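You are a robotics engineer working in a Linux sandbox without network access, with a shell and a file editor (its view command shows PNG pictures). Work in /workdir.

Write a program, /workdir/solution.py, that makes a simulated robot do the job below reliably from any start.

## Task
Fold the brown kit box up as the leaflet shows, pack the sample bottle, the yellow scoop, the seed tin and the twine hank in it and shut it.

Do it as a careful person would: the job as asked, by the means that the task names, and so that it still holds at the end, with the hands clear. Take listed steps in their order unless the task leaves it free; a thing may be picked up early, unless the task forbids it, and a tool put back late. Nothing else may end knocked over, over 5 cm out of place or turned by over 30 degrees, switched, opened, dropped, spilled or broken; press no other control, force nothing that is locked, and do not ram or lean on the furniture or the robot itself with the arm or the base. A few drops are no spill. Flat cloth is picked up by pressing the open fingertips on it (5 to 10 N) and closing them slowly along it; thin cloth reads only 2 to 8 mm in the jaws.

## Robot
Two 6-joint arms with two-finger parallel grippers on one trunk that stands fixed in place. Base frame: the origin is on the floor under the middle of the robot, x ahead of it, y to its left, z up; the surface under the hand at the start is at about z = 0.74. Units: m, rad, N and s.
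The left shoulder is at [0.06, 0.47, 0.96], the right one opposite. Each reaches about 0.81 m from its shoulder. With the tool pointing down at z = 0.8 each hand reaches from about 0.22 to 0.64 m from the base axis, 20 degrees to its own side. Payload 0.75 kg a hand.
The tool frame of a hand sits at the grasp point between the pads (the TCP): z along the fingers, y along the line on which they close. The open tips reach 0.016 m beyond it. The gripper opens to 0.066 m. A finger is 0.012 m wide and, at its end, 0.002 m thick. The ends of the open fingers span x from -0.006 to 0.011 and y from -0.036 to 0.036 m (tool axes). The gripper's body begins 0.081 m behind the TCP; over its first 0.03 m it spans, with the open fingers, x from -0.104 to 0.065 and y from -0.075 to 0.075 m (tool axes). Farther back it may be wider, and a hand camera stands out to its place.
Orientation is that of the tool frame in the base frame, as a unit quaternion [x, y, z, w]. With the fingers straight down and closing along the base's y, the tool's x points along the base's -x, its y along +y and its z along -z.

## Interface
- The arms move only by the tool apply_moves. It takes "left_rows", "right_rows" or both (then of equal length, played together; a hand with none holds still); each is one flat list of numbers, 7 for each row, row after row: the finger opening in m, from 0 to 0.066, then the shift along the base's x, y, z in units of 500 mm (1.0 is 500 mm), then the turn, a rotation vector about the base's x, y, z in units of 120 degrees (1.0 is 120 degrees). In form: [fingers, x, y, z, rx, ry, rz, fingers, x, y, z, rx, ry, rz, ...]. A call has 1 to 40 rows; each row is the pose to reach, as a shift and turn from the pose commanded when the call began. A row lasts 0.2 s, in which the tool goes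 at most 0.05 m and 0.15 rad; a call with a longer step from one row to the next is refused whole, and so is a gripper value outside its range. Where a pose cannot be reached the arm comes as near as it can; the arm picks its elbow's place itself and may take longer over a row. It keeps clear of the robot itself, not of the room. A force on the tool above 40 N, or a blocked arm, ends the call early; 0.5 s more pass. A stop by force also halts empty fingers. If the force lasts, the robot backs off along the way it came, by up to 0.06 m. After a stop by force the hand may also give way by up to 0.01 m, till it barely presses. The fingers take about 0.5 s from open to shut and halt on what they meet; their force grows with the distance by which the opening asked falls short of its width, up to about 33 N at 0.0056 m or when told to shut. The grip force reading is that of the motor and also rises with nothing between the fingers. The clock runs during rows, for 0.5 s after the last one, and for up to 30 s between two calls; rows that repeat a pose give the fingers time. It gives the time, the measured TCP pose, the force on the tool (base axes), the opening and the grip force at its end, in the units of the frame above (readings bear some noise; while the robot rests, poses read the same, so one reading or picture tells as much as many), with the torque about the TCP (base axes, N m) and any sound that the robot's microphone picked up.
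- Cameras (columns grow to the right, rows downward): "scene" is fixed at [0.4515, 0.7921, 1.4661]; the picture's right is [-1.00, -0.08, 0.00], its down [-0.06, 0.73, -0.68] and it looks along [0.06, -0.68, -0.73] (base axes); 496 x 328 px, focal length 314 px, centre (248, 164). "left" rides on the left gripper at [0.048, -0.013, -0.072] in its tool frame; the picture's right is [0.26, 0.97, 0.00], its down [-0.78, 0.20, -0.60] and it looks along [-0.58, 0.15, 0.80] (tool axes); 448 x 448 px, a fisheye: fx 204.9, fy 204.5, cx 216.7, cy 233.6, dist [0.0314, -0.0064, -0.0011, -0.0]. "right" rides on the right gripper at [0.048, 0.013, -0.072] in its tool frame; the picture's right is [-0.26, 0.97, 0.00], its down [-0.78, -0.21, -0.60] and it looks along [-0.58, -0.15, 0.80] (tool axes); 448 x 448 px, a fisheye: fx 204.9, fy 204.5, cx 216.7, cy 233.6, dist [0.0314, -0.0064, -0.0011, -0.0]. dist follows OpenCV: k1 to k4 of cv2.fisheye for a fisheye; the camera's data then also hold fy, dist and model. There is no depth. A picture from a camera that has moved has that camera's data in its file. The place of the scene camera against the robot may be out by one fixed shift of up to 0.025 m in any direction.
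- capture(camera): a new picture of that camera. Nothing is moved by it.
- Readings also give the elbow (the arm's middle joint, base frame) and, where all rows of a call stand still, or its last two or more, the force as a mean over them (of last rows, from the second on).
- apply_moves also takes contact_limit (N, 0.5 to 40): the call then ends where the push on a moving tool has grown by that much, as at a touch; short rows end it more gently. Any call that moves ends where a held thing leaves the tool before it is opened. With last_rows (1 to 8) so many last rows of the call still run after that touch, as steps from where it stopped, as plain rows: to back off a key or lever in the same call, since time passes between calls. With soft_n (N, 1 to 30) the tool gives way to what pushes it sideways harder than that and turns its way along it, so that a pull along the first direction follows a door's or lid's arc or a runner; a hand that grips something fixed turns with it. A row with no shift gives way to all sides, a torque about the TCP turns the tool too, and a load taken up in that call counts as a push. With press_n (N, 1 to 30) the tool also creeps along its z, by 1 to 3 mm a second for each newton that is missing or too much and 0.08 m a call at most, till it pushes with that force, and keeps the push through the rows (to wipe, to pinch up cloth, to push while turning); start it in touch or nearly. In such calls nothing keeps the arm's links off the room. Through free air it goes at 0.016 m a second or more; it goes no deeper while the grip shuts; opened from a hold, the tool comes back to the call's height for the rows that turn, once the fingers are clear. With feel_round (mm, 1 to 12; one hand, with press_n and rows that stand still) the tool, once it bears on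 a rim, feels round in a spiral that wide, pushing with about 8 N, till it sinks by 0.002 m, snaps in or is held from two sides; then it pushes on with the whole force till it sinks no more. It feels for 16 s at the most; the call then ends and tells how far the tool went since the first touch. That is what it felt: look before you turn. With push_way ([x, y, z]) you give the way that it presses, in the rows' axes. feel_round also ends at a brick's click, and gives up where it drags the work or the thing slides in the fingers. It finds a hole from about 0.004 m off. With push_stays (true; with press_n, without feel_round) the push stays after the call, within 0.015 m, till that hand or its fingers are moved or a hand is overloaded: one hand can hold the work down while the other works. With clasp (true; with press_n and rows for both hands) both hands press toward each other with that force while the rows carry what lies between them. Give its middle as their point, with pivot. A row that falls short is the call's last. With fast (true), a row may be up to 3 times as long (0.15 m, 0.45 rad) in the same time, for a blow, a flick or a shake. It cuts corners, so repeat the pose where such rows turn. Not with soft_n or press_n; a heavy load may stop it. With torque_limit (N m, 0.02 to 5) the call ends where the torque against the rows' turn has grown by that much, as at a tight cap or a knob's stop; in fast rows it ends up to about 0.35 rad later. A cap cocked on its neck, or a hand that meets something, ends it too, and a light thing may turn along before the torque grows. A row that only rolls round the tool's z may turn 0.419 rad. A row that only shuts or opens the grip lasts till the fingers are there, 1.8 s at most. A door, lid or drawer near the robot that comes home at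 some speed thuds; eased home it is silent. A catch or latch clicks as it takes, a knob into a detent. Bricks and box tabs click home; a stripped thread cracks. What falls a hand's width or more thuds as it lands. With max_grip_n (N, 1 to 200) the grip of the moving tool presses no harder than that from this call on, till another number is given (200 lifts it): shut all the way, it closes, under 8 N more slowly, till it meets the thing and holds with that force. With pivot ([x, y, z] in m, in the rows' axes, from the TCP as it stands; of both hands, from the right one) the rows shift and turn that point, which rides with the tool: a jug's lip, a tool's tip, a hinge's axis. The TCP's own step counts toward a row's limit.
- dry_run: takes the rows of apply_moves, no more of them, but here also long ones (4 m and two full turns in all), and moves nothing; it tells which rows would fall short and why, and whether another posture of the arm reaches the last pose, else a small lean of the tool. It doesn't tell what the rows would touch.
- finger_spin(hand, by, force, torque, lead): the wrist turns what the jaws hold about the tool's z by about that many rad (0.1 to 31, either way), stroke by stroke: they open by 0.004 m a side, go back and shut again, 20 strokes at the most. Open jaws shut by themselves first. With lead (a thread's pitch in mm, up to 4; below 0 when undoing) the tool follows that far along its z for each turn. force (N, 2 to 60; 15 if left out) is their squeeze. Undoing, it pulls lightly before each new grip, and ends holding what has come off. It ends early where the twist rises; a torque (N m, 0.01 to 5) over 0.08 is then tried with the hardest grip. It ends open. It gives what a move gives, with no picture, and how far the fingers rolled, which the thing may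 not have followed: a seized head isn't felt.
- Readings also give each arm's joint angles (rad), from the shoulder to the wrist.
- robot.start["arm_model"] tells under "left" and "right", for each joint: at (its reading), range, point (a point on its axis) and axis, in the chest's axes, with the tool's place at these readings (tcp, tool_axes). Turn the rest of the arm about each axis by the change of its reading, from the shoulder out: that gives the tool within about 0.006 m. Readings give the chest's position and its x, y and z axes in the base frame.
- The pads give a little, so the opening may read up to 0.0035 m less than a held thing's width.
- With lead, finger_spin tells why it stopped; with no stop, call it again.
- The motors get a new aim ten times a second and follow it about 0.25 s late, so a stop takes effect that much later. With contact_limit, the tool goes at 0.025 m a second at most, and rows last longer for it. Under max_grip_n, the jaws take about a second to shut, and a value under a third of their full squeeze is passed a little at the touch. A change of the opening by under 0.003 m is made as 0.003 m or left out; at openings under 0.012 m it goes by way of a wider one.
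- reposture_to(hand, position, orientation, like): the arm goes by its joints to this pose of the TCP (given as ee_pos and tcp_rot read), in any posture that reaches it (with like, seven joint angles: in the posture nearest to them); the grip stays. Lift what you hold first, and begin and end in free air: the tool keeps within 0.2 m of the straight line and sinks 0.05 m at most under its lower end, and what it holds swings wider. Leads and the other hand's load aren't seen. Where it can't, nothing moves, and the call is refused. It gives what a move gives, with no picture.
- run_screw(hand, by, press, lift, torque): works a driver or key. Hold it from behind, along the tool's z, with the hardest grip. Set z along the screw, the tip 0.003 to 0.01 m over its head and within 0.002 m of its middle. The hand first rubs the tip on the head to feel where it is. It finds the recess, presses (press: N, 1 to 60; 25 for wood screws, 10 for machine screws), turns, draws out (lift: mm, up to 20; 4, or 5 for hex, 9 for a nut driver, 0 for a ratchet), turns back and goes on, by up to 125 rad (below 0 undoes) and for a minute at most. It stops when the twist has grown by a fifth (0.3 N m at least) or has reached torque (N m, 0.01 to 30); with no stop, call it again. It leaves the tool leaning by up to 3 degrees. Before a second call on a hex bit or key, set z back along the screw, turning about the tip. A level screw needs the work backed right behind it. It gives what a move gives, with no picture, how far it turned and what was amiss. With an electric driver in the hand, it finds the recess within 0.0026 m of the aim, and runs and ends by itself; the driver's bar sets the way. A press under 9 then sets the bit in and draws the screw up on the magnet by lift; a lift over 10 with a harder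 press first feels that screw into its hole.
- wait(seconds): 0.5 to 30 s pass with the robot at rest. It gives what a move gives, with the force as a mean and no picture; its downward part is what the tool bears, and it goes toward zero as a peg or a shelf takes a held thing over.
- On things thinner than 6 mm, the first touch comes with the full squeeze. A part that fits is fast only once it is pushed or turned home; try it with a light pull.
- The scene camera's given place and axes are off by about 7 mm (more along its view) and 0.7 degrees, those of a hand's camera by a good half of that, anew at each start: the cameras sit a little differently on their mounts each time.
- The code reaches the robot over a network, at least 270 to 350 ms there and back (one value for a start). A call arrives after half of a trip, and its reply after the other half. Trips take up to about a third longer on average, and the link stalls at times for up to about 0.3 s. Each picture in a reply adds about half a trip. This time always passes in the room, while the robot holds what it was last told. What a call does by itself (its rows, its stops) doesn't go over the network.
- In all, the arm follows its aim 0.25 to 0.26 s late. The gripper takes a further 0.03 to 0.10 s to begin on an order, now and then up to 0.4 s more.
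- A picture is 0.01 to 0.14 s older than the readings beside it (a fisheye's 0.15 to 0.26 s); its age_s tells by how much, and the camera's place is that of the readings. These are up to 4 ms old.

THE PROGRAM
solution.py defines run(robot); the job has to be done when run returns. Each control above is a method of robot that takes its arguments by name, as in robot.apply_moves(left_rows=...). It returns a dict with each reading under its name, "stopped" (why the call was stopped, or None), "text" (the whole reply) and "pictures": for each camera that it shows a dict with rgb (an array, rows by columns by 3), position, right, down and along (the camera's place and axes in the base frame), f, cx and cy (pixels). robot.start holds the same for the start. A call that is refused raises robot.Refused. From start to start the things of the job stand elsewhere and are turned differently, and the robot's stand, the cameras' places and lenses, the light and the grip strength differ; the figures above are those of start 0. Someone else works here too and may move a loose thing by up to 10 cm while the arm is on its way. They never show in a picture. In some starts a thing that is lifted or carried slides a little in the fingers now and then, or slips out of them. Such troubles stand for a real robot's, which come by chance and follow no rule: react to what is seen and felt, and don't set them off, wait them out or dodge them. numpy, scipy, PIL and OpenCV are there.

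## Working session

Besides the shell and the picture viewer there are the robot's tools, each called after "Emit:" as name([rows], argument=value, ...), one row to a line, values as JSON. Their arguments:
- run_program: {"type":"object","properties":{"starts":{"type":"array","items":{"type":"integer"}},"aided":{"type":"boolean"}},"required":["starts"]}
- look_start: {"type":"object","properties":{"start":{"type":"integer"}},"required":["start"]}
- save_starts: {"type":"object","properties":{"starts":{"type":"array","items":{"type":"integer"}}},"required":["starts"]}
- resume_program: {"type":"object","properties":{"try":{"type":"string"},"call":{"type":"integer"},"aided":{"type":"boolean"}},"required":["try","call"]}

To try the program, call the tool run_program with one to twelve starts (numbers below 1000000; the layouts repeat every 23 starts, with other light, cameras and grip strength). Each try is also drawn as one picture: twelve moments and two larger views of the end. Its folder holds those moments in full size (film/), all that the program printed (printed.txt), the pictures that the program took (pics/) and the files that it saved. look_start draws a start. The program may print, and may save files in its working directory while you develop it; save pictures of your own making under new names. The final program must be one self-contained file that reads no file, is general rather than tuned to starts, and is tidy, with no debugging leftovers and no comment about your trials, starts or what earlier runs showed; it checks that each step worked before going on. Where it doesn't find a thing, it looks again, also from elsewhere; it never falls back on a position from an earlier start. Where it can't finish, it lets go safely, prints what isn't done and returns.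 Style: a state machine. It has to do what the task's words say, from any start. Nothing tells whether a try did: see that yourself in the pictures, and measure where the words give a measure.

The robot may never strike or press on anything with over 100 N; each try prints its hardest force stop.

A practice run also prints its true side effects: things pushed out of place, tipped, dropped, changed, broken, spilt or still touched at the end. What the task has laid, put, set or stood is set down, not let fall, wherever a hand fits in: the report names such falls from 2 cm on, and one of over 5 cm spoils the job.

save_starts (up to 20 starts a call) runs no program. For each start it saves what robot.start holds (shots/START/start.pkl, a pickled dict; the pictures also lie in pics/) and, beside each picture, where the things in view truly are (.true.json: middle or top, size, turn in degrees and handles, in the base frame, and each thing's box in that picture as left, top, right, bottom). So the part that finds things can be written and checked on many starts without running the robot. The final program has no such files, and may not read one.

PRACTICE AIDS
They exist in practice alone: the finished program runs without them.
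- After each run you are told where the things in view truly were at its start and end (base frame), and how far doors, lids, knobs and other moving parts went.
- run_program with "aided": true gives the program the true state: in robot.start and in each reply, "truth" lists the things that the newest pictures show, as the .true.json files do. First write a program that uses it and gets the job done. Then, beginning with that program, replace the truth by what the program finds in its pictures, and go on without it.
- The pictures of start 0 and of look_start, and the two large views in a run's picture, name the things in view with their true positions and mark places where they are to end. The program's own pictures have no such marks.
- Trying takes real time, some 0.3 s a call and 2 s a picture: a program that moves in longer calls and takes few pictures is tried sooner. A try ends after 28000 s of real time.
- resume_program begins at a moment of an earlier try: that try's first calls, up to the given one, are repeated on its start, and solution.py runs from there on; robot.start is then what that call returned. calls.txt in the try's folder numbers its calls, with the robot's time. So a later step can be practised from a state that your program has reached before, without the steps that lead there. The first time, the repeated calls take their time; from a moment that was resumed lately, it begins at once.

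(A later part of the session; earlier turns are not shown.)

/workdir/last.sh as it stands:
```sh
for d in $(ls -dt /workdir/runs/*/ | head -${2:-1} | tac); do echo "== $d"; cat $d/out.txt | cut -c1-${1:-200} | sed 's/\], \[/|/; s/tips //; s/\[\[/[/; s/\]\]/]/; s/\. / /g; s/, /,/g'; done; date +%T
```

Emit:
run_program(starts=[1,3,6], aided=true)

```text
start 1: the program ran to its end; ended at 163 s after 91 calls; force stops 3, the hardest at 48 N; side effects: none; picture: runs/028_start1/film.png
truly, at the start (base frame, m): brown kit box middle [0.434, 0.327, 0.741], turned 26.0 degrees; sample bottle middle [0.506, -0.09, 0.759], turned -125.0 degrees; brown kit box inside top [0.433, 0.329, 0.743], turned 26.0 degrees; yellow scoop middle [0.445, -0.178, 0.759], turned -125.0 degrees; seed tin middle [0.441, -0.035, 0.759], turned -125.0 degrees; twine hank middle [0.378, -0.125, 0.759], turned -125.0 degrees; brown kit box left front ear middle [0.364, 0.192, 0.741], turned to -0.0 degrees (shut 90.0, open 0.0); brown kit box left side middle [0.324, 0.273, 0.741], turned to 0.0 degrees (shut 90.0, open 0.0); brown kit box front wall middle [0.473, 0.248, 0.741], turned to -0.0 degrees (shut 90.0, open 0.0); brown kit box wall top middle [0.484, 0.226, 0.741], turned to -0.0 degrees (shut 90.0, open 0.0); brown kit box inner wall middle [0.495, 0.204, 0.741], turned to -0.0 degrees (shut 90.0, open 0.0); goods board middle [0.442, -0.103, 0.748], turned -125.0 degrees; brown kit box left back ear middle [0.285, 0.352, 0.741], turned to 0.0 degrees (shut 90.0, open 0.0); brown kit box back wall middle [0.395, 0.406, 0.741], turned to -0.0 degrees (shut 90.0, open 0.0); brown kit box right front ear middle [0.584, 0.3, 0.741], turned to -0.0 degrees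 (shut 90.0, open 0.0); brown kit box right side middle [0.545, 0.381, 0.741], turned to 0.0 degrees (shut 90.0, open 0.0)
truly, at the end (base frame, m): brown kit box middle [0.449, 0.338, 0.742], turned 29.0 degrees; sample bottle middle [0.506, -0.09, 0.759], turned -125.0 degrees; brown kit box inside top [0.448, 0.339, 0.743], turned 29.0 degrees; yellow scoop middle [0.445, -0.178, 0.759], turned -125.0 degrees; seed tin middle [0.441, -0.035, 0.759], turned -125.0 degrees; twine hank middle [0.378, -0.125, 0.759], turned -125.0 degrees; brown kit box inner wall middle [0.514, 0.218, 0.751], turned to 2.0 degrees (shut 90.0, open 0.0); brown kit box wall top middle [0.503, 0.239, 0.743], turned to 17.8 degrees (shut 90.0, open 0.0); brown kit box front wall middle [0.491, 0.26, 0.742], turned to -0.0 degrees (shut 90.0, open 0.0); brown kit box right front ear middle [0.599, 0.317, 0.749], turned to -0.0 degrees (shut 90.0, open 0.0); brown kit box left front ear middle [0.385, 0.2, 0.749], turned to 0.0 degrees (shut 90.0, open 0.0); brown kit box right side middle [0.556, 0.396, 0.749], turned to 20.1 degrees (shut 90.0, open 0.0); brown kit box left side middle [0.342, 0.28, 0.749], turned to 20.0 degrees (shut 90.0, open 0.0); brown kit box back wall middle [0.406, 0.415, 0.742], turned to -0.0 degrees (shut 90.0, open 0.0); brown kit box right back ear middle [0.514, 0.473, 0.749], turned to 0.0 degrees (shut 90.0, open 0.0); brown kit box left back ear middle [0.3, 0.357, 0.749], turned to 0.0 degrees (shut 90.0, open 0.0)
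truly, parts that move: brown kit box left front ear turns from 90 (shut) to 0 (open) degrees: -0 at the start, -0 to -0 on the way, 0 at the end; brown kit box left side turns from 90 (shut) to 0 (open) degrees: 0 at the start, 0 to 22.3 on the way, 20 at the end; brown kit box front wall turns from 90 (shut) to 0 (open) degrees: -0 at the start, -0.1 to 0.1 on the way, -0 at the end; brown kit box wall top turns from 90 (shut) to 0 (open) degrees: -0 at the start, -0 to 40.4 on the way, 17.8 at the end; brown kit box inner wall turns from 90 (shut) to 0 (open) degrees: -0 at the start, -0 to 14.7 on the way, 2 at the end; brown kit box left back ear turns from 90 (shut) to 0 (open) degrees: 0 at the start, 0 to 0 on the way, 0 at the end; brown kit box back wall turns from 90 (shut) to 0 (open) degrees: -0 at the start, -0 to 0.1 on the way, -0 at the end; brown kit box right front ear turns from 90 (shut) to 0 (open) degrees: -0 at the start, -0 to -0 on the way, -0 at the end

start 3: the program ran to its end; ended at 132 s after 76 calls; force stops 0; side effects: none; picture: runs/028_start3/film.png
truly, at the start (base frame, m): brown kit box middle [0.421, 0.289, 0.741], turned -76.0 degrees; sample bottle middle [0.431, -0.017, 0.759], turned 16.0 degrees; brown kit box inside top [0.423, 0.29, 0.743], turned -76.0 degrees; yellow scoop middle [0.534, 0.012, 0.759], turned 16.0 degrees; seed tin middle [0.446, -0.101, 0.759], turned 16.0 degrees; twine hank middle [0.552, -0.071, 0.759], turned 16.0 degrees; brown kit box front wall middle [0.335, 0.267, 0.741], turned to -0.0 degrees (shut 90.0, open 0.0); brown kit box wall top middle [0.311, 0.261, 0.741], turned to -0.0 degrees (shut 90.0, open 0.0); brown kit box inner wall middle [0.288, 0.255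, 0.741], turned to -0.0 degrees (shut 90.0, open 0.0); brown kit box right front ear middle [0.364, 0.148, 0.741], turned to 0.0 degrees (shut 90.0, open 0.0); brown kit box right side middle [0.452, 0.17, 0.741], turned to 0.0 degrees (shut 90.0, open 0.0); brown kit box back wall middle [0.506, 0.311, 0.741], turned to -0.0 degrees (shut 90.0, open 0.0); brown kit box left front ear middle [0.303, 0.386, 0.741], turned to -0.0 degrees (shut 90.0, open 0.0); brown kit box left side middle [0.39, 0.409, 0.741], turned to 0.0 degrees (shut 90.0, open 0.0); brown kit box right back ear middle [0.536, 0.192, 0.741], turned to 0.0 degrees (shut 90.0, open 0.0); brown kit box left back ear middle [0.475, 0.43, 0.741], turned to 0.0 degrees (shut 90.0, open 0.0)
truly, at the end (base frame, m): brown kit box middle [0.428, 0.292, 0.742], turned -73.0 degrees; sample bottle middle [0.431, -0.017, 0.759], turned 16.0 degrees; brown kit box inside top [0.43, 0.293, 0.743], turned -73.0 degrees; yellow scoop middle [0.534, 0.012, 0.759], turned 16.0 degrees; seed tin middle [0.446, -0.101, 0.759], turned 16.0 degrees; twine hank middle [0.552, -0.071, 0.759], turned 16.0 degrees; brown kit box left side middle [0.394, 0.408, 0.751], turned to 25.1 degrees (shut 90.0, open 0.0); brown kit box left back ear middle [0.478, 0.433, 0.751], turned to 0.1 degrees (shut 90.0, open 0.0); brown kit box left front ear middle [0.307, 0.382, 0.751], turned to 0.1 degrees (shut 90.0, open 0.0); brown kit box back wall middle [0.513, 0.317, 0.742], turned to -0.0 degrees (shut 90.0, open 0.0); brown kit box front wall middle [0.343, 0.267, 0.742], turned to 0.2 degrees (shut 90.0, open 0.0); brown kit box wall top middle [0.32, 0.26, 0.742], turned to -0.0 degrees (shut 90.0, open 0.0); brown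 kit box left lid wing middle [0.563, 0.45, 0.742], turned to 0.0 degrees (shut 90.0, open 0.0); brown kit box inner wall middle [0.296, 0.253, 0.742], turned to -0.0 degrees (shut 90.0, open 0.0); brown kit box lid middle [0.592, 0.341, 0.741], turned to 0.0 degrees (shut 90.0, open 0.0); brown kit box right side middle [0.462, 0.176, 0.751], turned to 27.0 degrees (shut 90.0, open 0.0)
truly, parts that move: brown kit box front wall turns from 90 (shut) to 0 (open) degrees: -0 at the start, -0 to 0.2 on the way, 0.2 at the end; brown kit box wall top turns from 90 (shut) to 0 (open) degrees: -0 at the start, -0 to -0 on the way, -0 at the end; brown kit box inner wall turns from 90 (shut) to 0 (open) degrees: -0 at the start, -0 to -0 on the way, -0 at the end; brown kit box right front ear turns from 90 (shut) to 0 (open) degrees: 0 at the start, 0 to 0 on the way, -0 at the end; brown kit box right side turns from 90 (shut) to 0 (open) degrees: 0 at the start, 0 to 56.6 on the way, 27 at the end; brown kit box back wall turns from 90 (shut) to 0 (open) degrees: -0 at the start, -0 to -0 on the way, -0 at the end; brown kit box left front ear turns from 90 (shut) to 0 (open) degrees: -0 at the start, -0 to 0.1 on the way, 0.1 at the end; brown kit box left side turns from 90 (shut) to 0 (open) degrees: 0 at the start, 0 to 53.2 on the way, 25.1 at the end

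start 6: the program ran to its end; ended at 157 s after 91 calls; force stops 1, the hardest at 42 N; side effects: none; picture: runs/028_start6/film.png
truly, at the start (base frame, m): brown kit box middle [0.433, 0.147, 0.741], turned 20.0 degrees; sample bottle middle [0.425, -0.279, 0.759], turned 86.0 degrees; brown kit box inside top [0.432, 0.148, 0.743], turned 20.0 degrees; yellow scoop middle [0.432, -0.173, 0.759], turned 86.0 degrees; seed tin middle [0.51, -0.293, 0.759], turned 86.0 degrees; twine hank middle [0.517, -0.183, 0.759], turned 86.0 degrees; goods board middle [0.473, -0.235, 0.748], turned 86.0 degrees; brown kit box left side middle [0.317, 0.105, 0.741], turned to 0.0 degrees (shut 90.0, open 0.0); brown kit box left front ear middle [0.347, 0.02, 0.741], turned to -0.0 degrees (shut 90.0, open 0.0); brown kit box front wall middle [0.462, 0.063, 0.741], turned to -0.0 degrees (shut 90.0, open 0.0); brown kit box left back ear middle [0.288, 0.188, 0.741], turned to 0.0 degrees (shut 90.0, open 0.0); brown kit box wall top middle [0.471, 0.04, 0.741], turned to -0.0 degrees (shut 90.0, open 0.0); brown kit box inner wall middle [0.479, 0.017, 0.741], turned to -0.0 degrees (shut 90.0, open 0.0); brown kit box back wall middle [0.403, 0.23, 0.741], turned to -0.0 degrees (shut 90.0, open 0.0); brown kit box left lid wing middle [0.268, 0.273, 0.741], turned to 0.0 degrees (shut 90.0, open 0.0); brown kit box lid middle [0.375, 0.308, 0.741], turned to -0.0 degrees (shut 90.0, open 0.0)
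truly, at the end (base frame, m): brown kit box middle [0.43, 0.125, 0.742], turned 20.0 degrees; sample bottle middle [0.425, -0.279, 0.759], turned 86.0 degrees; brown kit box inside top [0.429, 0.126, 0.743], turned 20.0 degrees; yellow scoop middle [0.432, -0.173, 0.759], turned 86.0 degrees; seed tin middle [0.51, -0.293, 0.759], turned 86.0 degrees; twine hank middle [0.517, -0.183, 0.759], turned 86.0 degrees; brown kit box lid flap middle [0.343, 0.359, 0.742], turned to 0.1 degrees (shut 90.0, open 0.0); brown kit box lid middle [0.37, 0.285, 0.741], turned to 0.0 degrees (shut 90.0, open 0.0); brown kit box right lid wing middle [0.474, 0.327, 0.747], turned to 21.2 degrees (shut 90.0, open 0.0); brown kit box left lid wing middle [0.263, 0.248, 0.742], turned to 0.1 degrees (shut 90.0, open 0.0); brown kit box back wall middle [0.399, 0.207, 0.742], turned to -0.0 degrees (shut 90.0, open 0.0); brown kit box right back ear middle [0.514, 0.25, 0.742], turned to 0.0 degrees (shut 90.0, open 0.0); goods board middle [0.473, -0.235, 0.748], turned 86.0 degrees; brown kit box right side middle [0.545, 0.168, 0.742], turned to 0.0 degrees (shut 90.0, open 0.0); brown kit box left side middle [0.314, 0.082, 0.742], turned to 0.5 degrees (shut 90.0, open 0.0); brown kit box front wall middle [0.461, 0.042, 0.742], turned to -0.0 degrees (shut 90.0, open 0.0)
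truly, parts that move: brown kit box left side turns from 90 (shut) to 0 (open) degrees: 0 at the start, 0 to 13.5 on the way, 0.5 at the end; brown kit box left front ear turns from 90 (shut) to 0 (open) degrees: -0 at the start, -0 to -0 on the way, 0 at the end; brown kit box front wall turns from 90 (shut) to 0 (open) degrees: -0 at the start, -0 to 0.1 on the way, -0 at the end; brown kit box left back ear turns from 90 (shut) to 0 (open) degrees: 0 at the start, 0 to 0 on the way, 0 at the end; brown kit box wall top turns from 90 (shut) to 0 (open) degrees: -0 at the start, -0 to -0 on the way, -0 at the end; brown kit box inner wall turns from 90 (shut) to 0 (open) degrees: -0 at the start, -0 to -0 on the way, -0 at the end; brown kit box back wall turns from 90 (shut) to 0 (open) degrees: -0 at the start, -0.1 to -0 on the way, -0 at the end; brown kit box left lid wing turns from 90 (shut) to 0 (open) degrees: 0 at the start, 0 to 0.1 on the way, 0.1 at the end
```

```bash
cd /workdir && bash last.sh 190 3 | grep -v "^top\|^mount"
```

```text
== /workdir/runs/028_start3/
sideR psi40 r0.48 from 0.0 t -2.1/-2.4 [-21.2,2.3|44.5,-0.4] [(63.1,5.6,-2.2),(62.7,13.0,-1.6)] [(14,8.1,[4,-12,20]),(14,0.1,[-9,-2,32])] -> 14.3
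sideR psi41 r0.47 from 14.3 t -2.2/-2.4 [-22.1,2.3|43.5,-0.5] [(61.9,2.8,-2.4),(61.9,9.9,-1.9)] [(15,7.8,[4,-11,19]),(15,0.1,[2,-8,18])] -> 14.7
sideR psi42 r0.47 from 14.7 t -2.1/-2.4 [-22.4,2.1|43.2,-0.6] [(62.3,4.0,-2.3),(62.3,13.2,-1.9)] [(30,8.0,[6,-13,20]),(57,3.9,[3,-9,17])] -> 27.2
sideL psi115 r0.34 from 0.0 t -2.1/-1.7 [-19.5,1.7|46.2,-0.3] [(62.3,4.1,-1.9),(61.9,13.1,-1.6)] [(14,8.1,[-12,11,26]),(3,0.0,[-6,12,28])] -> 3.3
sideL psi115 r0.34 from 3.3 t -2.1/-1.8 [-19.0,1.2|46.4,-0.8] [(61.9,3.3,-2.0),(61.6,10.4,-1.5)] [(18,6.0,[-12,12,27]),(11,0.0,[-6,13,27])] -> 11.2
sideL psi118 r0.35 from 11.2 t -2.0/-1.9 [-19.1,2.4|46.3,0.2] [(61.2,4.7,-2.2),(60.8,10.7,-1.5)] [(27,2.4,[-9,12,27]),(53,0.1,[-6,14,29])] -> 25.1
== /workdir/runs/028_start6/
sideL psi108 r0.45 from 0.0 t -2.1/-2.1 [-19.7,2.9|45.8,0.5] [(61.7,2.4,-2.1),(61.5,8.9,-1.5)] [(14,11.6,[-18,6,28]),(0,0.0,[-13,0,27])] -> 0.1
sideL psi110 r0.45 from 0.1 t -2.0/-2.0 [-21.0,2.3|44.3,0.0] [(62.6,4.9,-2.1),(62.4,11.5,-1.7)] [(13,6.7,[-15,2,27]),(0,0.1,[-16,1,26])] -> 0.0
  ! row 5 (left hand): the force on the tool passed its limit a
sideL psi110 r0.45 from 0.0 t -1.9/-1.7 [-19.8,1.9|45.5,-0.0] [(61.5,2.4,-1.8),(60.9,6.3,-1.5)] [(0,0.0,[-14,6,19])] -> 0.5
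wingR psi34 r0.44 from 0.0 t -2.2/-2.6 [-29.8,3.4|34.6,0.5] [(60.9,0.5,-1.9),(60.7,5.9,-1.8),(60.5,13.3,-1.1)] [(11,9.3,[16,1,12]),(4,0.1,[11,2,11])] -> 4.5
wingR psi37 r0.42 from 4.5 t -2.0/-2.2 [-30.4,2.6|34.7,0.1] [(63.2,4.6,-1.8),(62.8,10.1,-1.8)] [(17,7.9,[15,2,15]),(48,2.4,[12,1,14])] -> 21.2
flap psi134 r0.31 from 0.1 t -1.0/-1.0 [-27.1,0.5|38.2,-0.6] [(63.2,6.9,-0.8)] [(0,0.0,[-5,6,22])] -> 0.3
flap psi134 r0.31 from 0.3 t -1.7/-2.0 [-29.8,2.9|33.7,0.7] [(61.1,1.8,-1.4),(57.8,1.1,-0.8),(54.8,0.2,-0.5),(51.7,0.0,-0.2)] [] -> 0.0
flap psi134 r0.31 from 0.0 t -1.5/-1.4 [-28.2,0.8|36.8,-0.8] [(64.3,8.6,-1.7)] [(0,0.0,[-9,9,23])] -> 0.1
== /workdir/runs/028_start1/
sideR psi38 r0.48 from 0.0 t -2.0/-2.1 [-20.2,1.9|45.4,-0.6] [(63.4,7.5,-2.0)] [(13,6.4,[19,1,21]),(20,0.0,[4,1,25])] -> 20.1
sideL psi119 r0.34 from 0.0 t -2.2/-2.2 [-20.1,2.2|45.5,-0.3] [(62.7,5.0,-2.2),(62.4,14.7,-1.5)] [(14,7.2,[-19,3,27]),(7,0.0,[-19,2,28])] -> 6.9
  ! row 5 (left hand): the force on the tool passed its limit a
sideL psi120 r0.34 from 6.9 t -1.9/-2.1 [-18.7,1.7|47.0,-0.7] [(61.1,3.9,-1.6),(60.4,11.5,-1.4)] [(22,11.8,[-17,3,21]),(20,0.0,[-15,2,17])] -> 20.1
flap psi105 r0.29 from 0.0 t -1.7/-2.1 [-29.5,0.6|36.5,-1.7] [(65.0,12.0,-1.6)] [(0,0.1,[-14,3,23])] -> 0.2
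flap psi107 r0.29 from 0.2 t -1.9/-2.0 [-28.3,0.5|36.0,-1.7] [(63.7,8.9,-1.8)] [(14,14.1,[-17,6,28]),(0,0.1,[-10,6,24])] -> 0.1
  ! row 5 (left hand): the force on the tool passed its limit a
  ! row 6 (left hand): the force on the tool passed its limit a
flap psi107 r0.29 from 0.1 t -1.7/-1.7 [-28.1,0.6|37.9,-1.4] [(65.3,0.1,-1.6),(62.0,14.1,-2.2)] [(0,0.0,[7,0,0])] -> 0.0
inner psi34 r0.51 from -0.0 t -2.2/-2.3 [-19.4,0.0|46.5,-2.7] [(65.3,14.4,-1.4)] [(15,11.6,[15,-16,22]),(51,7.4,[8,-10,17])] -> 14.5
inner psi34 r0.50 from 14.5 t -2.3/-2.4 [-20.4,0.3|45.5,-2.4] [(64.0,8.8,-1.5)] [(29,9.2,[15,-14,20]),(54,1.0,[12,-11,17])] -> 19.8
03:08:20
```

```bash
cd /workdir; ls; wc -l dev/*.py
```

```text
dev
kin0.py
last.sh
mk.sh
pics
runs
sheet.py
shots
solution.py
start0
t.py
t2.py
tl.py
tl2.py
v
   11 dev/e1.py
   20 dev/e2.py
   22 dev/e3.py
   27 dev/e4.py
   18 dev/e5.py
   18 dev/e6.py
   26 dev/e7.py
   19 dev/e8.py
    9 dev/e9.py
  131 dev/exp.py
   38 dev/fing.py
   87 dev/lib0.py
  170 dev/lib1.py
  262 dev/lib2.py
  187 dev/lib3.py
   10 dev/t1.py
  132 dev/trk.py
   14 dev/vis0.py
 1201 total
```

```bash
cd /workdir; cat dev/lib3.py
```

```text
import math, pickle, re
import numpy as np
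import cv2
from scipy.spatial.transform import Rotation as Rot
from scipy.optimize import least_squares
from scipy.ndimage import map_coordinates,gaussian_filter
np.set_printoptions(precision=4,suppress=True,linewidth=200)
rad=math.radians
def Rx(a): c,s=math.cos(a),math.sin(a);return np.array([[1,0,0],[0,c,-s],[0,s,c]])
def Ry(a): c,s=math.cos(a),math.sin(a);return np.array([[c,0,s],[0,1,0],[-s,0,c]])
def Rz(a): c,s=math.cos(a),math.sin(a);return np.array([[c,-s,0],[s,c,0],[0,0,1]])
def rv(R): return Rot.from_matrix(R).as_rotvec()
def mat(v): return Rot.from_rotvec(v).as_matrix()
DOWN=np.diag([-1.,1.,-1.])
SH={'left':np.array([0.06,0.47,0.96]),'right':np.array([0.06,-0.47,0.96])}
SG={'left':-1,'right':1}
LO=np.array([-3.054,-1.815,0.035,-3.054,-1.832,-3.054]);HI=np.array([3.054,1.2217,3.106,3.054,2.199,3.054])
def fk(h,q):
    s=SG[h];R1=Rz(s*q[0]);R2=R1@Ry(q[1]);R3=R2@Ry(q[2]);R=R3@Rz(s*q[3])@Ry(q[4])@Rz(s*q[5])
    e=SH[h]+R2@[0.0596,0,0.3];w=e+R3@[0,0,0.3]
    return w+R@[0,0,0.1997],R
def ik(h,p,R,near=None):
    s=SG[h];w=np.asarray(p)-0.1997*R[:,2]-SH[h]
    a1=math.atan2(w[1],w[0]);r=math.hypot(w[0],w[1]);D=math.hypot(r,w[2]);L1=0.30586
    c=(L1*L1+D*D-0.09)/(2*L1*D)
    if abs(c)>1: return None
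    u=math.atan2(r,w[2])-math.acos(c);psi=math.atan2(r-L1*math.sin(u),w[2]-L1*math.cos(u))
    M=(Rz(a1)@Ry(psi)).T@R
    q5=math.acos(max(-1,min(1,M[2,2])));a4=math.atan2(M[1,2],M[0,2]);a6=math.atan2(M[2,1],-M[2,0])
    q=np.array([s*a1,u-0.1961,psi-u+0.1961,s*a4,q5,s*a6])
    if near is not None:
        best=None
        for c in (q,q*[1,1,1,1,-1,1]+[0,0,0,math.pi,0,math.pi]):
            c=near+(c-near+math.pi)%(2*math.pi)-math.pi
            if best is None or abs(c-near).sum()<abs(best-near).sum(): best=c
        q=best
    return q
KJ=np.array([88,121,240,48,82,10.])
def jac(h,q):
    p,R=fk(h,q);J=np.zeros((6,6))
    for i in range(6):
        e=np.zeros(6);e[i]=1e-5;p1,R1=fk(h,q+e);J[:3,i]=(p1-p)/1e-5;J[3:,i]=rv(R1@R.T)/1e-5
    return J
LOGF=open('out.txt','w') if __name__!='__main__' else None
def log(*a):
    print(*a,file=LOGF,flush=True)
class Stop(Exception): pass
class Arm:
    def __init__(s,h):
        s.h=h;s.mid=np.array([0,0.022,0.006,0,0,0.]);s.d=np.array([0.0026,0.019,0.0067,0.0027,0.0034,0.0029]);s.w=np.zeros(6);s.s=np.zeros(6)
        s.dp=np.zeros(3);s.D=np.eye(3);s.g=0.066
class Bot:
    def __init__(s,robot,state=None):
        s.r=robot;s.last=robot.start;s.log=[];s.calls=[];s.T={};s.A={h:Arm(h) for h in SH}
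        for h,a in s.A.items():
            a.cmd=s.meas(h);a.q=s.qm(h);a.pose=s.meas(h);a.g=s.last[h+'_gripper_width']
        s.upd(robot.start);s.trk=Tracker();s.seen={}
    def upd(s,r):
        for t in r.get('truth',[]) or []: s.T[t['name'].replace('brown kit box ','')]=t
    def qm(s,h):
        q=np.array(s.last[h+'_joint angles'])[[0,1,3,4,5,6]]
        return ik(h,s.last[h+'_ee_pos'],fk(h,q)[1],q)
    def meas(s,h):
        return np.array(s.last[h+'_ee_pos']),fk(h,np.array(s.last[h+'_joint angles'])[[0,1,3,4,5,6]])[1]
    def true(s,h):
        a=s.A[h];p,R=s.meas(h);return p+a.dp,a.D@R
    def repost(s,h,p,R):
        a=s.A[h];q=ik(h,p-a.dp,a.D.T@R);c=fk(h,q-a.mid)
        s.last=s.r.reposture_to(hand=h,position=[float(x) for x in c[0]],orientation=[float(x) for x in Rot.from_matrix(c[1]).as_quat()],like=[float(x) for x in np.insert(q,2,0)])
        a.cmd=c;a.q=q;a.pose=(np.array(p,float),R);a.s[:]=0
    def expand(s,h,wps,v,w):
        a=s.A[h];p,R=a.pose;g=a.g;out=[];W=a.w
        for wp in wps:
            p1=p if wp[0] is None else np.asarray(wp[0],float);R1=R if wp[1] is None else wp[1];g1=g if len(wp)<3 or wp[2] is None else wp[2]
            d=rv(R1@R.T);n=max(1,math.ceil(np.linalg.norm(p1-p)/v-1e-6),math.ceil(np.linalg.norm(d)/w-1e-6),wp[3] if len(wp)>3 else 1)
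            W1=wp[4] if len(wp)>4 else W if wp[0] is None else np.zeros(6)
            for i in range(1,n+1): out.append((p+(p1-p)*i/n,mat(d*i/n)@R,g+(g1-g)*i/n,W+(W1-W)*i/n))
            p,R,g,W=p1,R1,g1,W1
        return out
    def move(s,v=0.024,w=0.11,opts={},adapt=False,go_on=True,**hs):
        seq={h:s.expand(h,x,v,w) for h,x in hs.items()};n=max(len(x) for x in seq.values());aims={}
        for h,x in seq.items():
            x+=[x[-1]]*(n-len(x));a=s.A[h];aims[h]=[]
            for p,R,g,W in x:
                q=ik(h,p-a.dp,a.D.T@R,a.q)
                if q is None or (q-a.mid>HI).any() or (q-a.mid<LO).any() or abs(q[4])<0.2: raise RuntimeError(f'unreachable {h} {p} {q}')
                a.s=np.clip(a.s+(q-a.q)/0.001,-1,1);a.q=q
                aims[h].append(fk(h,q-a.mid+a.d*a.s+jac(h,q).T@W/KJ)+(g,))
            a.pose=x[-1][:2];a.g=x[-1][2];a.w=x[-1][3]
        i=0;rows={h:[] for h in seq};prev={h:s.A[h].cmd for h in seq}
        for k in range(n):
            m=max(max(np.linalg.norm(aims[h][k][0]-prev[h][0])/0.048,np.linalg.norm(rv(aims[h][k][1]@prev[h][1].T))/0.145) for h in seq);m=max(1,math.ceil(m))
            for h in seq:
                p,R,g=aims[h][k];p0,R0=prev[h][:2];d=rv(R@R0.T)
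                rows[h]+=[(p0+(p-p0)*j/m,mat(d*j/m)@R0,g) for j in range(1,m+1)];prev[h]=aims[h][k]
        n=len(next(iter(rows.values())))
        while i<n:
            k=min(n,i+40)
            for h,x in rows.items():
                for j in range(i,k):
                    if np.linalg.norm(rv(x[j][1]@s.A[h].cmd[1].T))>2.6: k=j;break
            arg={}
            for h,x in rows.items():
                p0,R0=s.A[h].cmd;r=[]
                for p,R,g in x[i:k]: r+=[min(0.066,max(0.,float(g)))]+list(map(float,(p-p0)/0.5))+list(map(float,rv(R@R0.T)/rad(120)))
                arg[h+'_rows']=r
            s.last=s.r.apply_moves(**arg,**opts)
            for h,x in rows.items(): s.A[h].cmd=x[k-1][:2]
            for l in s.last['text'].split('\n'):
                if not l.startswith(('clock','left_','right_','chest','left joints','right joints','stops so')): log('  !',l[11:70])
            if s.last['stopped'] and 'held thing' in s.last['text'] and go_on:
                j=int(re.search(r'stopped in row (\d+)',s.last['text']).group(1));i=min(i+j,n-1)
                for h in seq: s.A[h].cmd=s.meas(h)
                while max(max(np.linalg.norm(rows[h][i][0]-s.A[h].cmd[0])/0.048,np.linalg.norm(rv(rows[h][i][1]@s.A[h].cmd[1].T))/0.145) for h in seq)>1:
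                    for h in seq: (p,R,g),(p0,R0)=rows[h][i],s.A[h].cmd;rows[h].insert(i,((p+p0)/2,mat(rv(R@R0.T)/2)@R0,g))
                    n+=1
                continue
            if s.last['stopped']:
                for h in seq: a=s.A[h];a.cmd=s.meas(h);a.pose=s.true(h);a.q=s.qm(h);a.s[:]=0;a.w=np.zeros(6)
                return False
            i=k
        for h in seq:
            a=s.A[h];e=s.qm(h)-a.q
            s.calls.append(dict(h=h,q=a.q.copy(),e=e,s=a.s.copy(),aim=a.q-a.mid+a.d*a.s,adapt=adapt,F=s.last.get(h+'_mean force')))
            if adapt: a.mid+=0.6*e
        return True
    def goto(s,h,p,R,g=None,n=1,W=None,tol=0.0015,**k):
        s.move(adapt=True,**{h:[(p,R,g),(None,None,None,2)]},**k)
        for i in range(2):
            if np.linalg.norm(s.true(h)[0]-s.A[h].pose[0])<tol: break
            e=s.qm(h)-s.A[h].q;s.A[h].s=np.where(abs(e)>0.002,-np.sign(e),s.A[h].s)
            s.move(adapt=True,**{h:[(None,None,None,2)]})
    def cap(s,c,tag=''):
        r=s.r.capture(camera=c);s.upd(r);pic=r['pictures'][c]
        s.log.append(dict(cam=c,tag=tag,pic=pic,truth=r.get('truth'),last={k:v for k,v in s.last.items() if k not in('pictures','truth','text')}))
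        return pic
    def save(s): pickle.dump(s.log,open('log.pkl','wb'));pickle.dump(s.calls,open('calls.pkl','wb'))
    def st(s,h,tag=''):
        p,R=s.true(h);c,C=s.A[h].pose
        log(tag,h[0],'z',p[2].round(4),'err',((p-c)*1000).round(1),np.degrees(rv(R@C.T)).round(1),'F',np.array(s.last.get(h+'_mean force',s.last[h+'_contact_force'])).round(0),'g',s.last[h+'_gripper_width'],s.last[h+'_grasp_force'])
    def angles(s):
        b=s.T['brown kit box']
        log('   box',b['centre'],b['yaw'],b['tilt'],{''.join(x[0] for x in n.split()):t['now'] for n,t in s.T.items() if 'now' in t and abs(t['now'])>0.5})
    def frame(s):
        c,R=s.trk.box();return c/1000,R
def project(pic,P,pose=None):
    C=np.array([pic['right'],pic['down'],pic['along']]);o=pic['position']
    if pose is not None: o,C=pose[0],pose[1].T
    X=(np.asarray(P)-o)@C.T
    if 'dist' in pic:
        r=np.hypot(X[...,0],X[...,1]);th=np.arctan2(r,X[...,2]);k=pic['dist'];t2=th*th
        s=th*(1+t2*(k[0]+t2*(k[1]+t2*(k[2]+t2*k[3]))))/np.maximum(r,1e-9)
        return np.stack([pic['f']*X[...,0]*s+pic['cx'],pic['fy']*X[...,1]*s+pic['cy']],-1)
    return np.stack([pic['f']*X[...,0]/X[...,2]+pic['cx'],pic['f']*X[...,1]/X[...,2]+pic['cy']],-1)
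FINGER=np.array([[[1.4,-59.8,16],[9.8,-33,16],[-0.4,-33,16],[-36.4,-46.1,16]],[[1.7,68.9,16],[9.8,33,16],[-0.4,33,16],[-32.1,53.8,16]]])/1000
def mountfit(B,h,pic):
    p,R=B.meas(h);o=R.T@(pic['position']-p);C=R.T@np.array([pic['right'],pic['down'],pic['along']]).T
    P=[];N=[];F=[];sg=np.array([1,-SG[h],1]);half=B.last[h+'_gripper_width']/2
    for f in (0,1):
        m=FINGER[f]*sg;m[:,1]-=np.sign(m[1,1])*(0.033-half);cen=m.mean(0)
        for a,b,ts in ((m[1],m[0],np.arange(1.5,12,1)),(m[1],m[2],np.arange(2,8.5,0.6)),(m[2],m[3],np.arange(2,14,1.2))):
            d=(b-a)/np.linalg.norm(b-a);n=np.array([d[1],-d[0],0]);n*=np.sign(n@(a-cen))
            for t in ts: P.append(a+d*t/1000);N.append(n);F.append(d)
    P=np.array(P);N=np.array(N);F=np.array(F);S=pic['rgb'].astype(float).sum(2);I=gaussian_filter(np.log(S+30),0.6);S=gaussian_filter(S,0.5)
    pr=lambda X,d:project(pic,X,(o+d,C));u=pr(P,0);t=pr(P+F*5e-4,0)-u;n=np.c_[t[:,1],-t[:,0]];n/=np.linalg.norm(n,axis=1)[:,None];n*=np.sign((n*(pr(P+N*5e-4,0)-u)).sum(1))[:,None]
    g=lambda I,q:map_coordinates(I,[q[...,1],q[...,0]],order=1)
    a=np.arange(-9,9.1,1.0)/1000;ds=np.stack(np.meshgrid(a,a,a*1.6),-1).reshape(-1,3)@C.T;u=project(pic,P-ds[:,None],(o,C))
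    sc=np.clip(g(I,u+2.5*n)-g(I,u-2.5*n),-.5,.7).mean(1)+np.clip(g(I,u+n)-g(I,u-n),-.5,.7).mean(1);d=ds[sc.argmax()]
    for i in range(3):
        s=np.arange(-3,3.01,.25);u=pr(P,d);w=np.maximum(np.gradient(g(S,u[:,None]+n[:,None]*s[:,None]),axis=1),0)**2+1e-9;E=u+n*((w*s).sum(1)/w.sum(1))[:,None]
        r=least_squares(lambda x:((pr(P,x/1000)-E)*n).sum(1),d*1000,loss='cauchy',f_scale=0.5);d=r.x/1000
    B.A[h].mount=d;log('mount',h,(d*1000).round(1),sc.max().round(2),np.median(abs(r.fun)).round(2))
class Crease:
    def __init__(s,c,Rb,at,out,cam):
        s.o=c+Rb@np.array([at[0],at[1],0])/1000;s.ex=Rb@np.array([out[0],out[1],0.]);s.xt=Rb@np.array([cam[0],cam[1],0.])
    def pose(s,x,z,tilt,g,gc=None,side=-1,N=0,n=1,T=0,on=None):
        t=rad(tilt);Z=s.ex*math.sin(t)-np.array([0,0,math.cos(t)]);u=s.ex*math.cos(t)+np.array([0,0,math.sin(t)])
        R=np.array([s.xt,np.cross(Z,s.xt),Z]).T
        arm=(side*u*g/2+16*Z+4.7*s.xt)/1000;F=np.array([0,0,-N])-T*s.ex
        return s.o+(s.ex*x+np.array([0,0,z]))/1000-arm,R,(g if gc is None else gc)/1000,n,np.r_[F,np.cross(arm if on is None else arm+(on-side)*u*g/2000,F)]
    def tips(s,B,h):
        p,R=B.true(h);g=B.last[h+'_gripper_width'];out=[]
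        for k in (1,-1):
            t=p+R@[0.0047,k*g/2,0.016]-s.o;out.append([round(float(t@s.ex*1000),1),round(float(t[2]*1000),1)])
        return sorted(out)
    def tilt(s,B,h):
        Z=B.true(h)[1][:,2];return math.degrees(math.atan2(Z@s.ex,-Z[2]))
```

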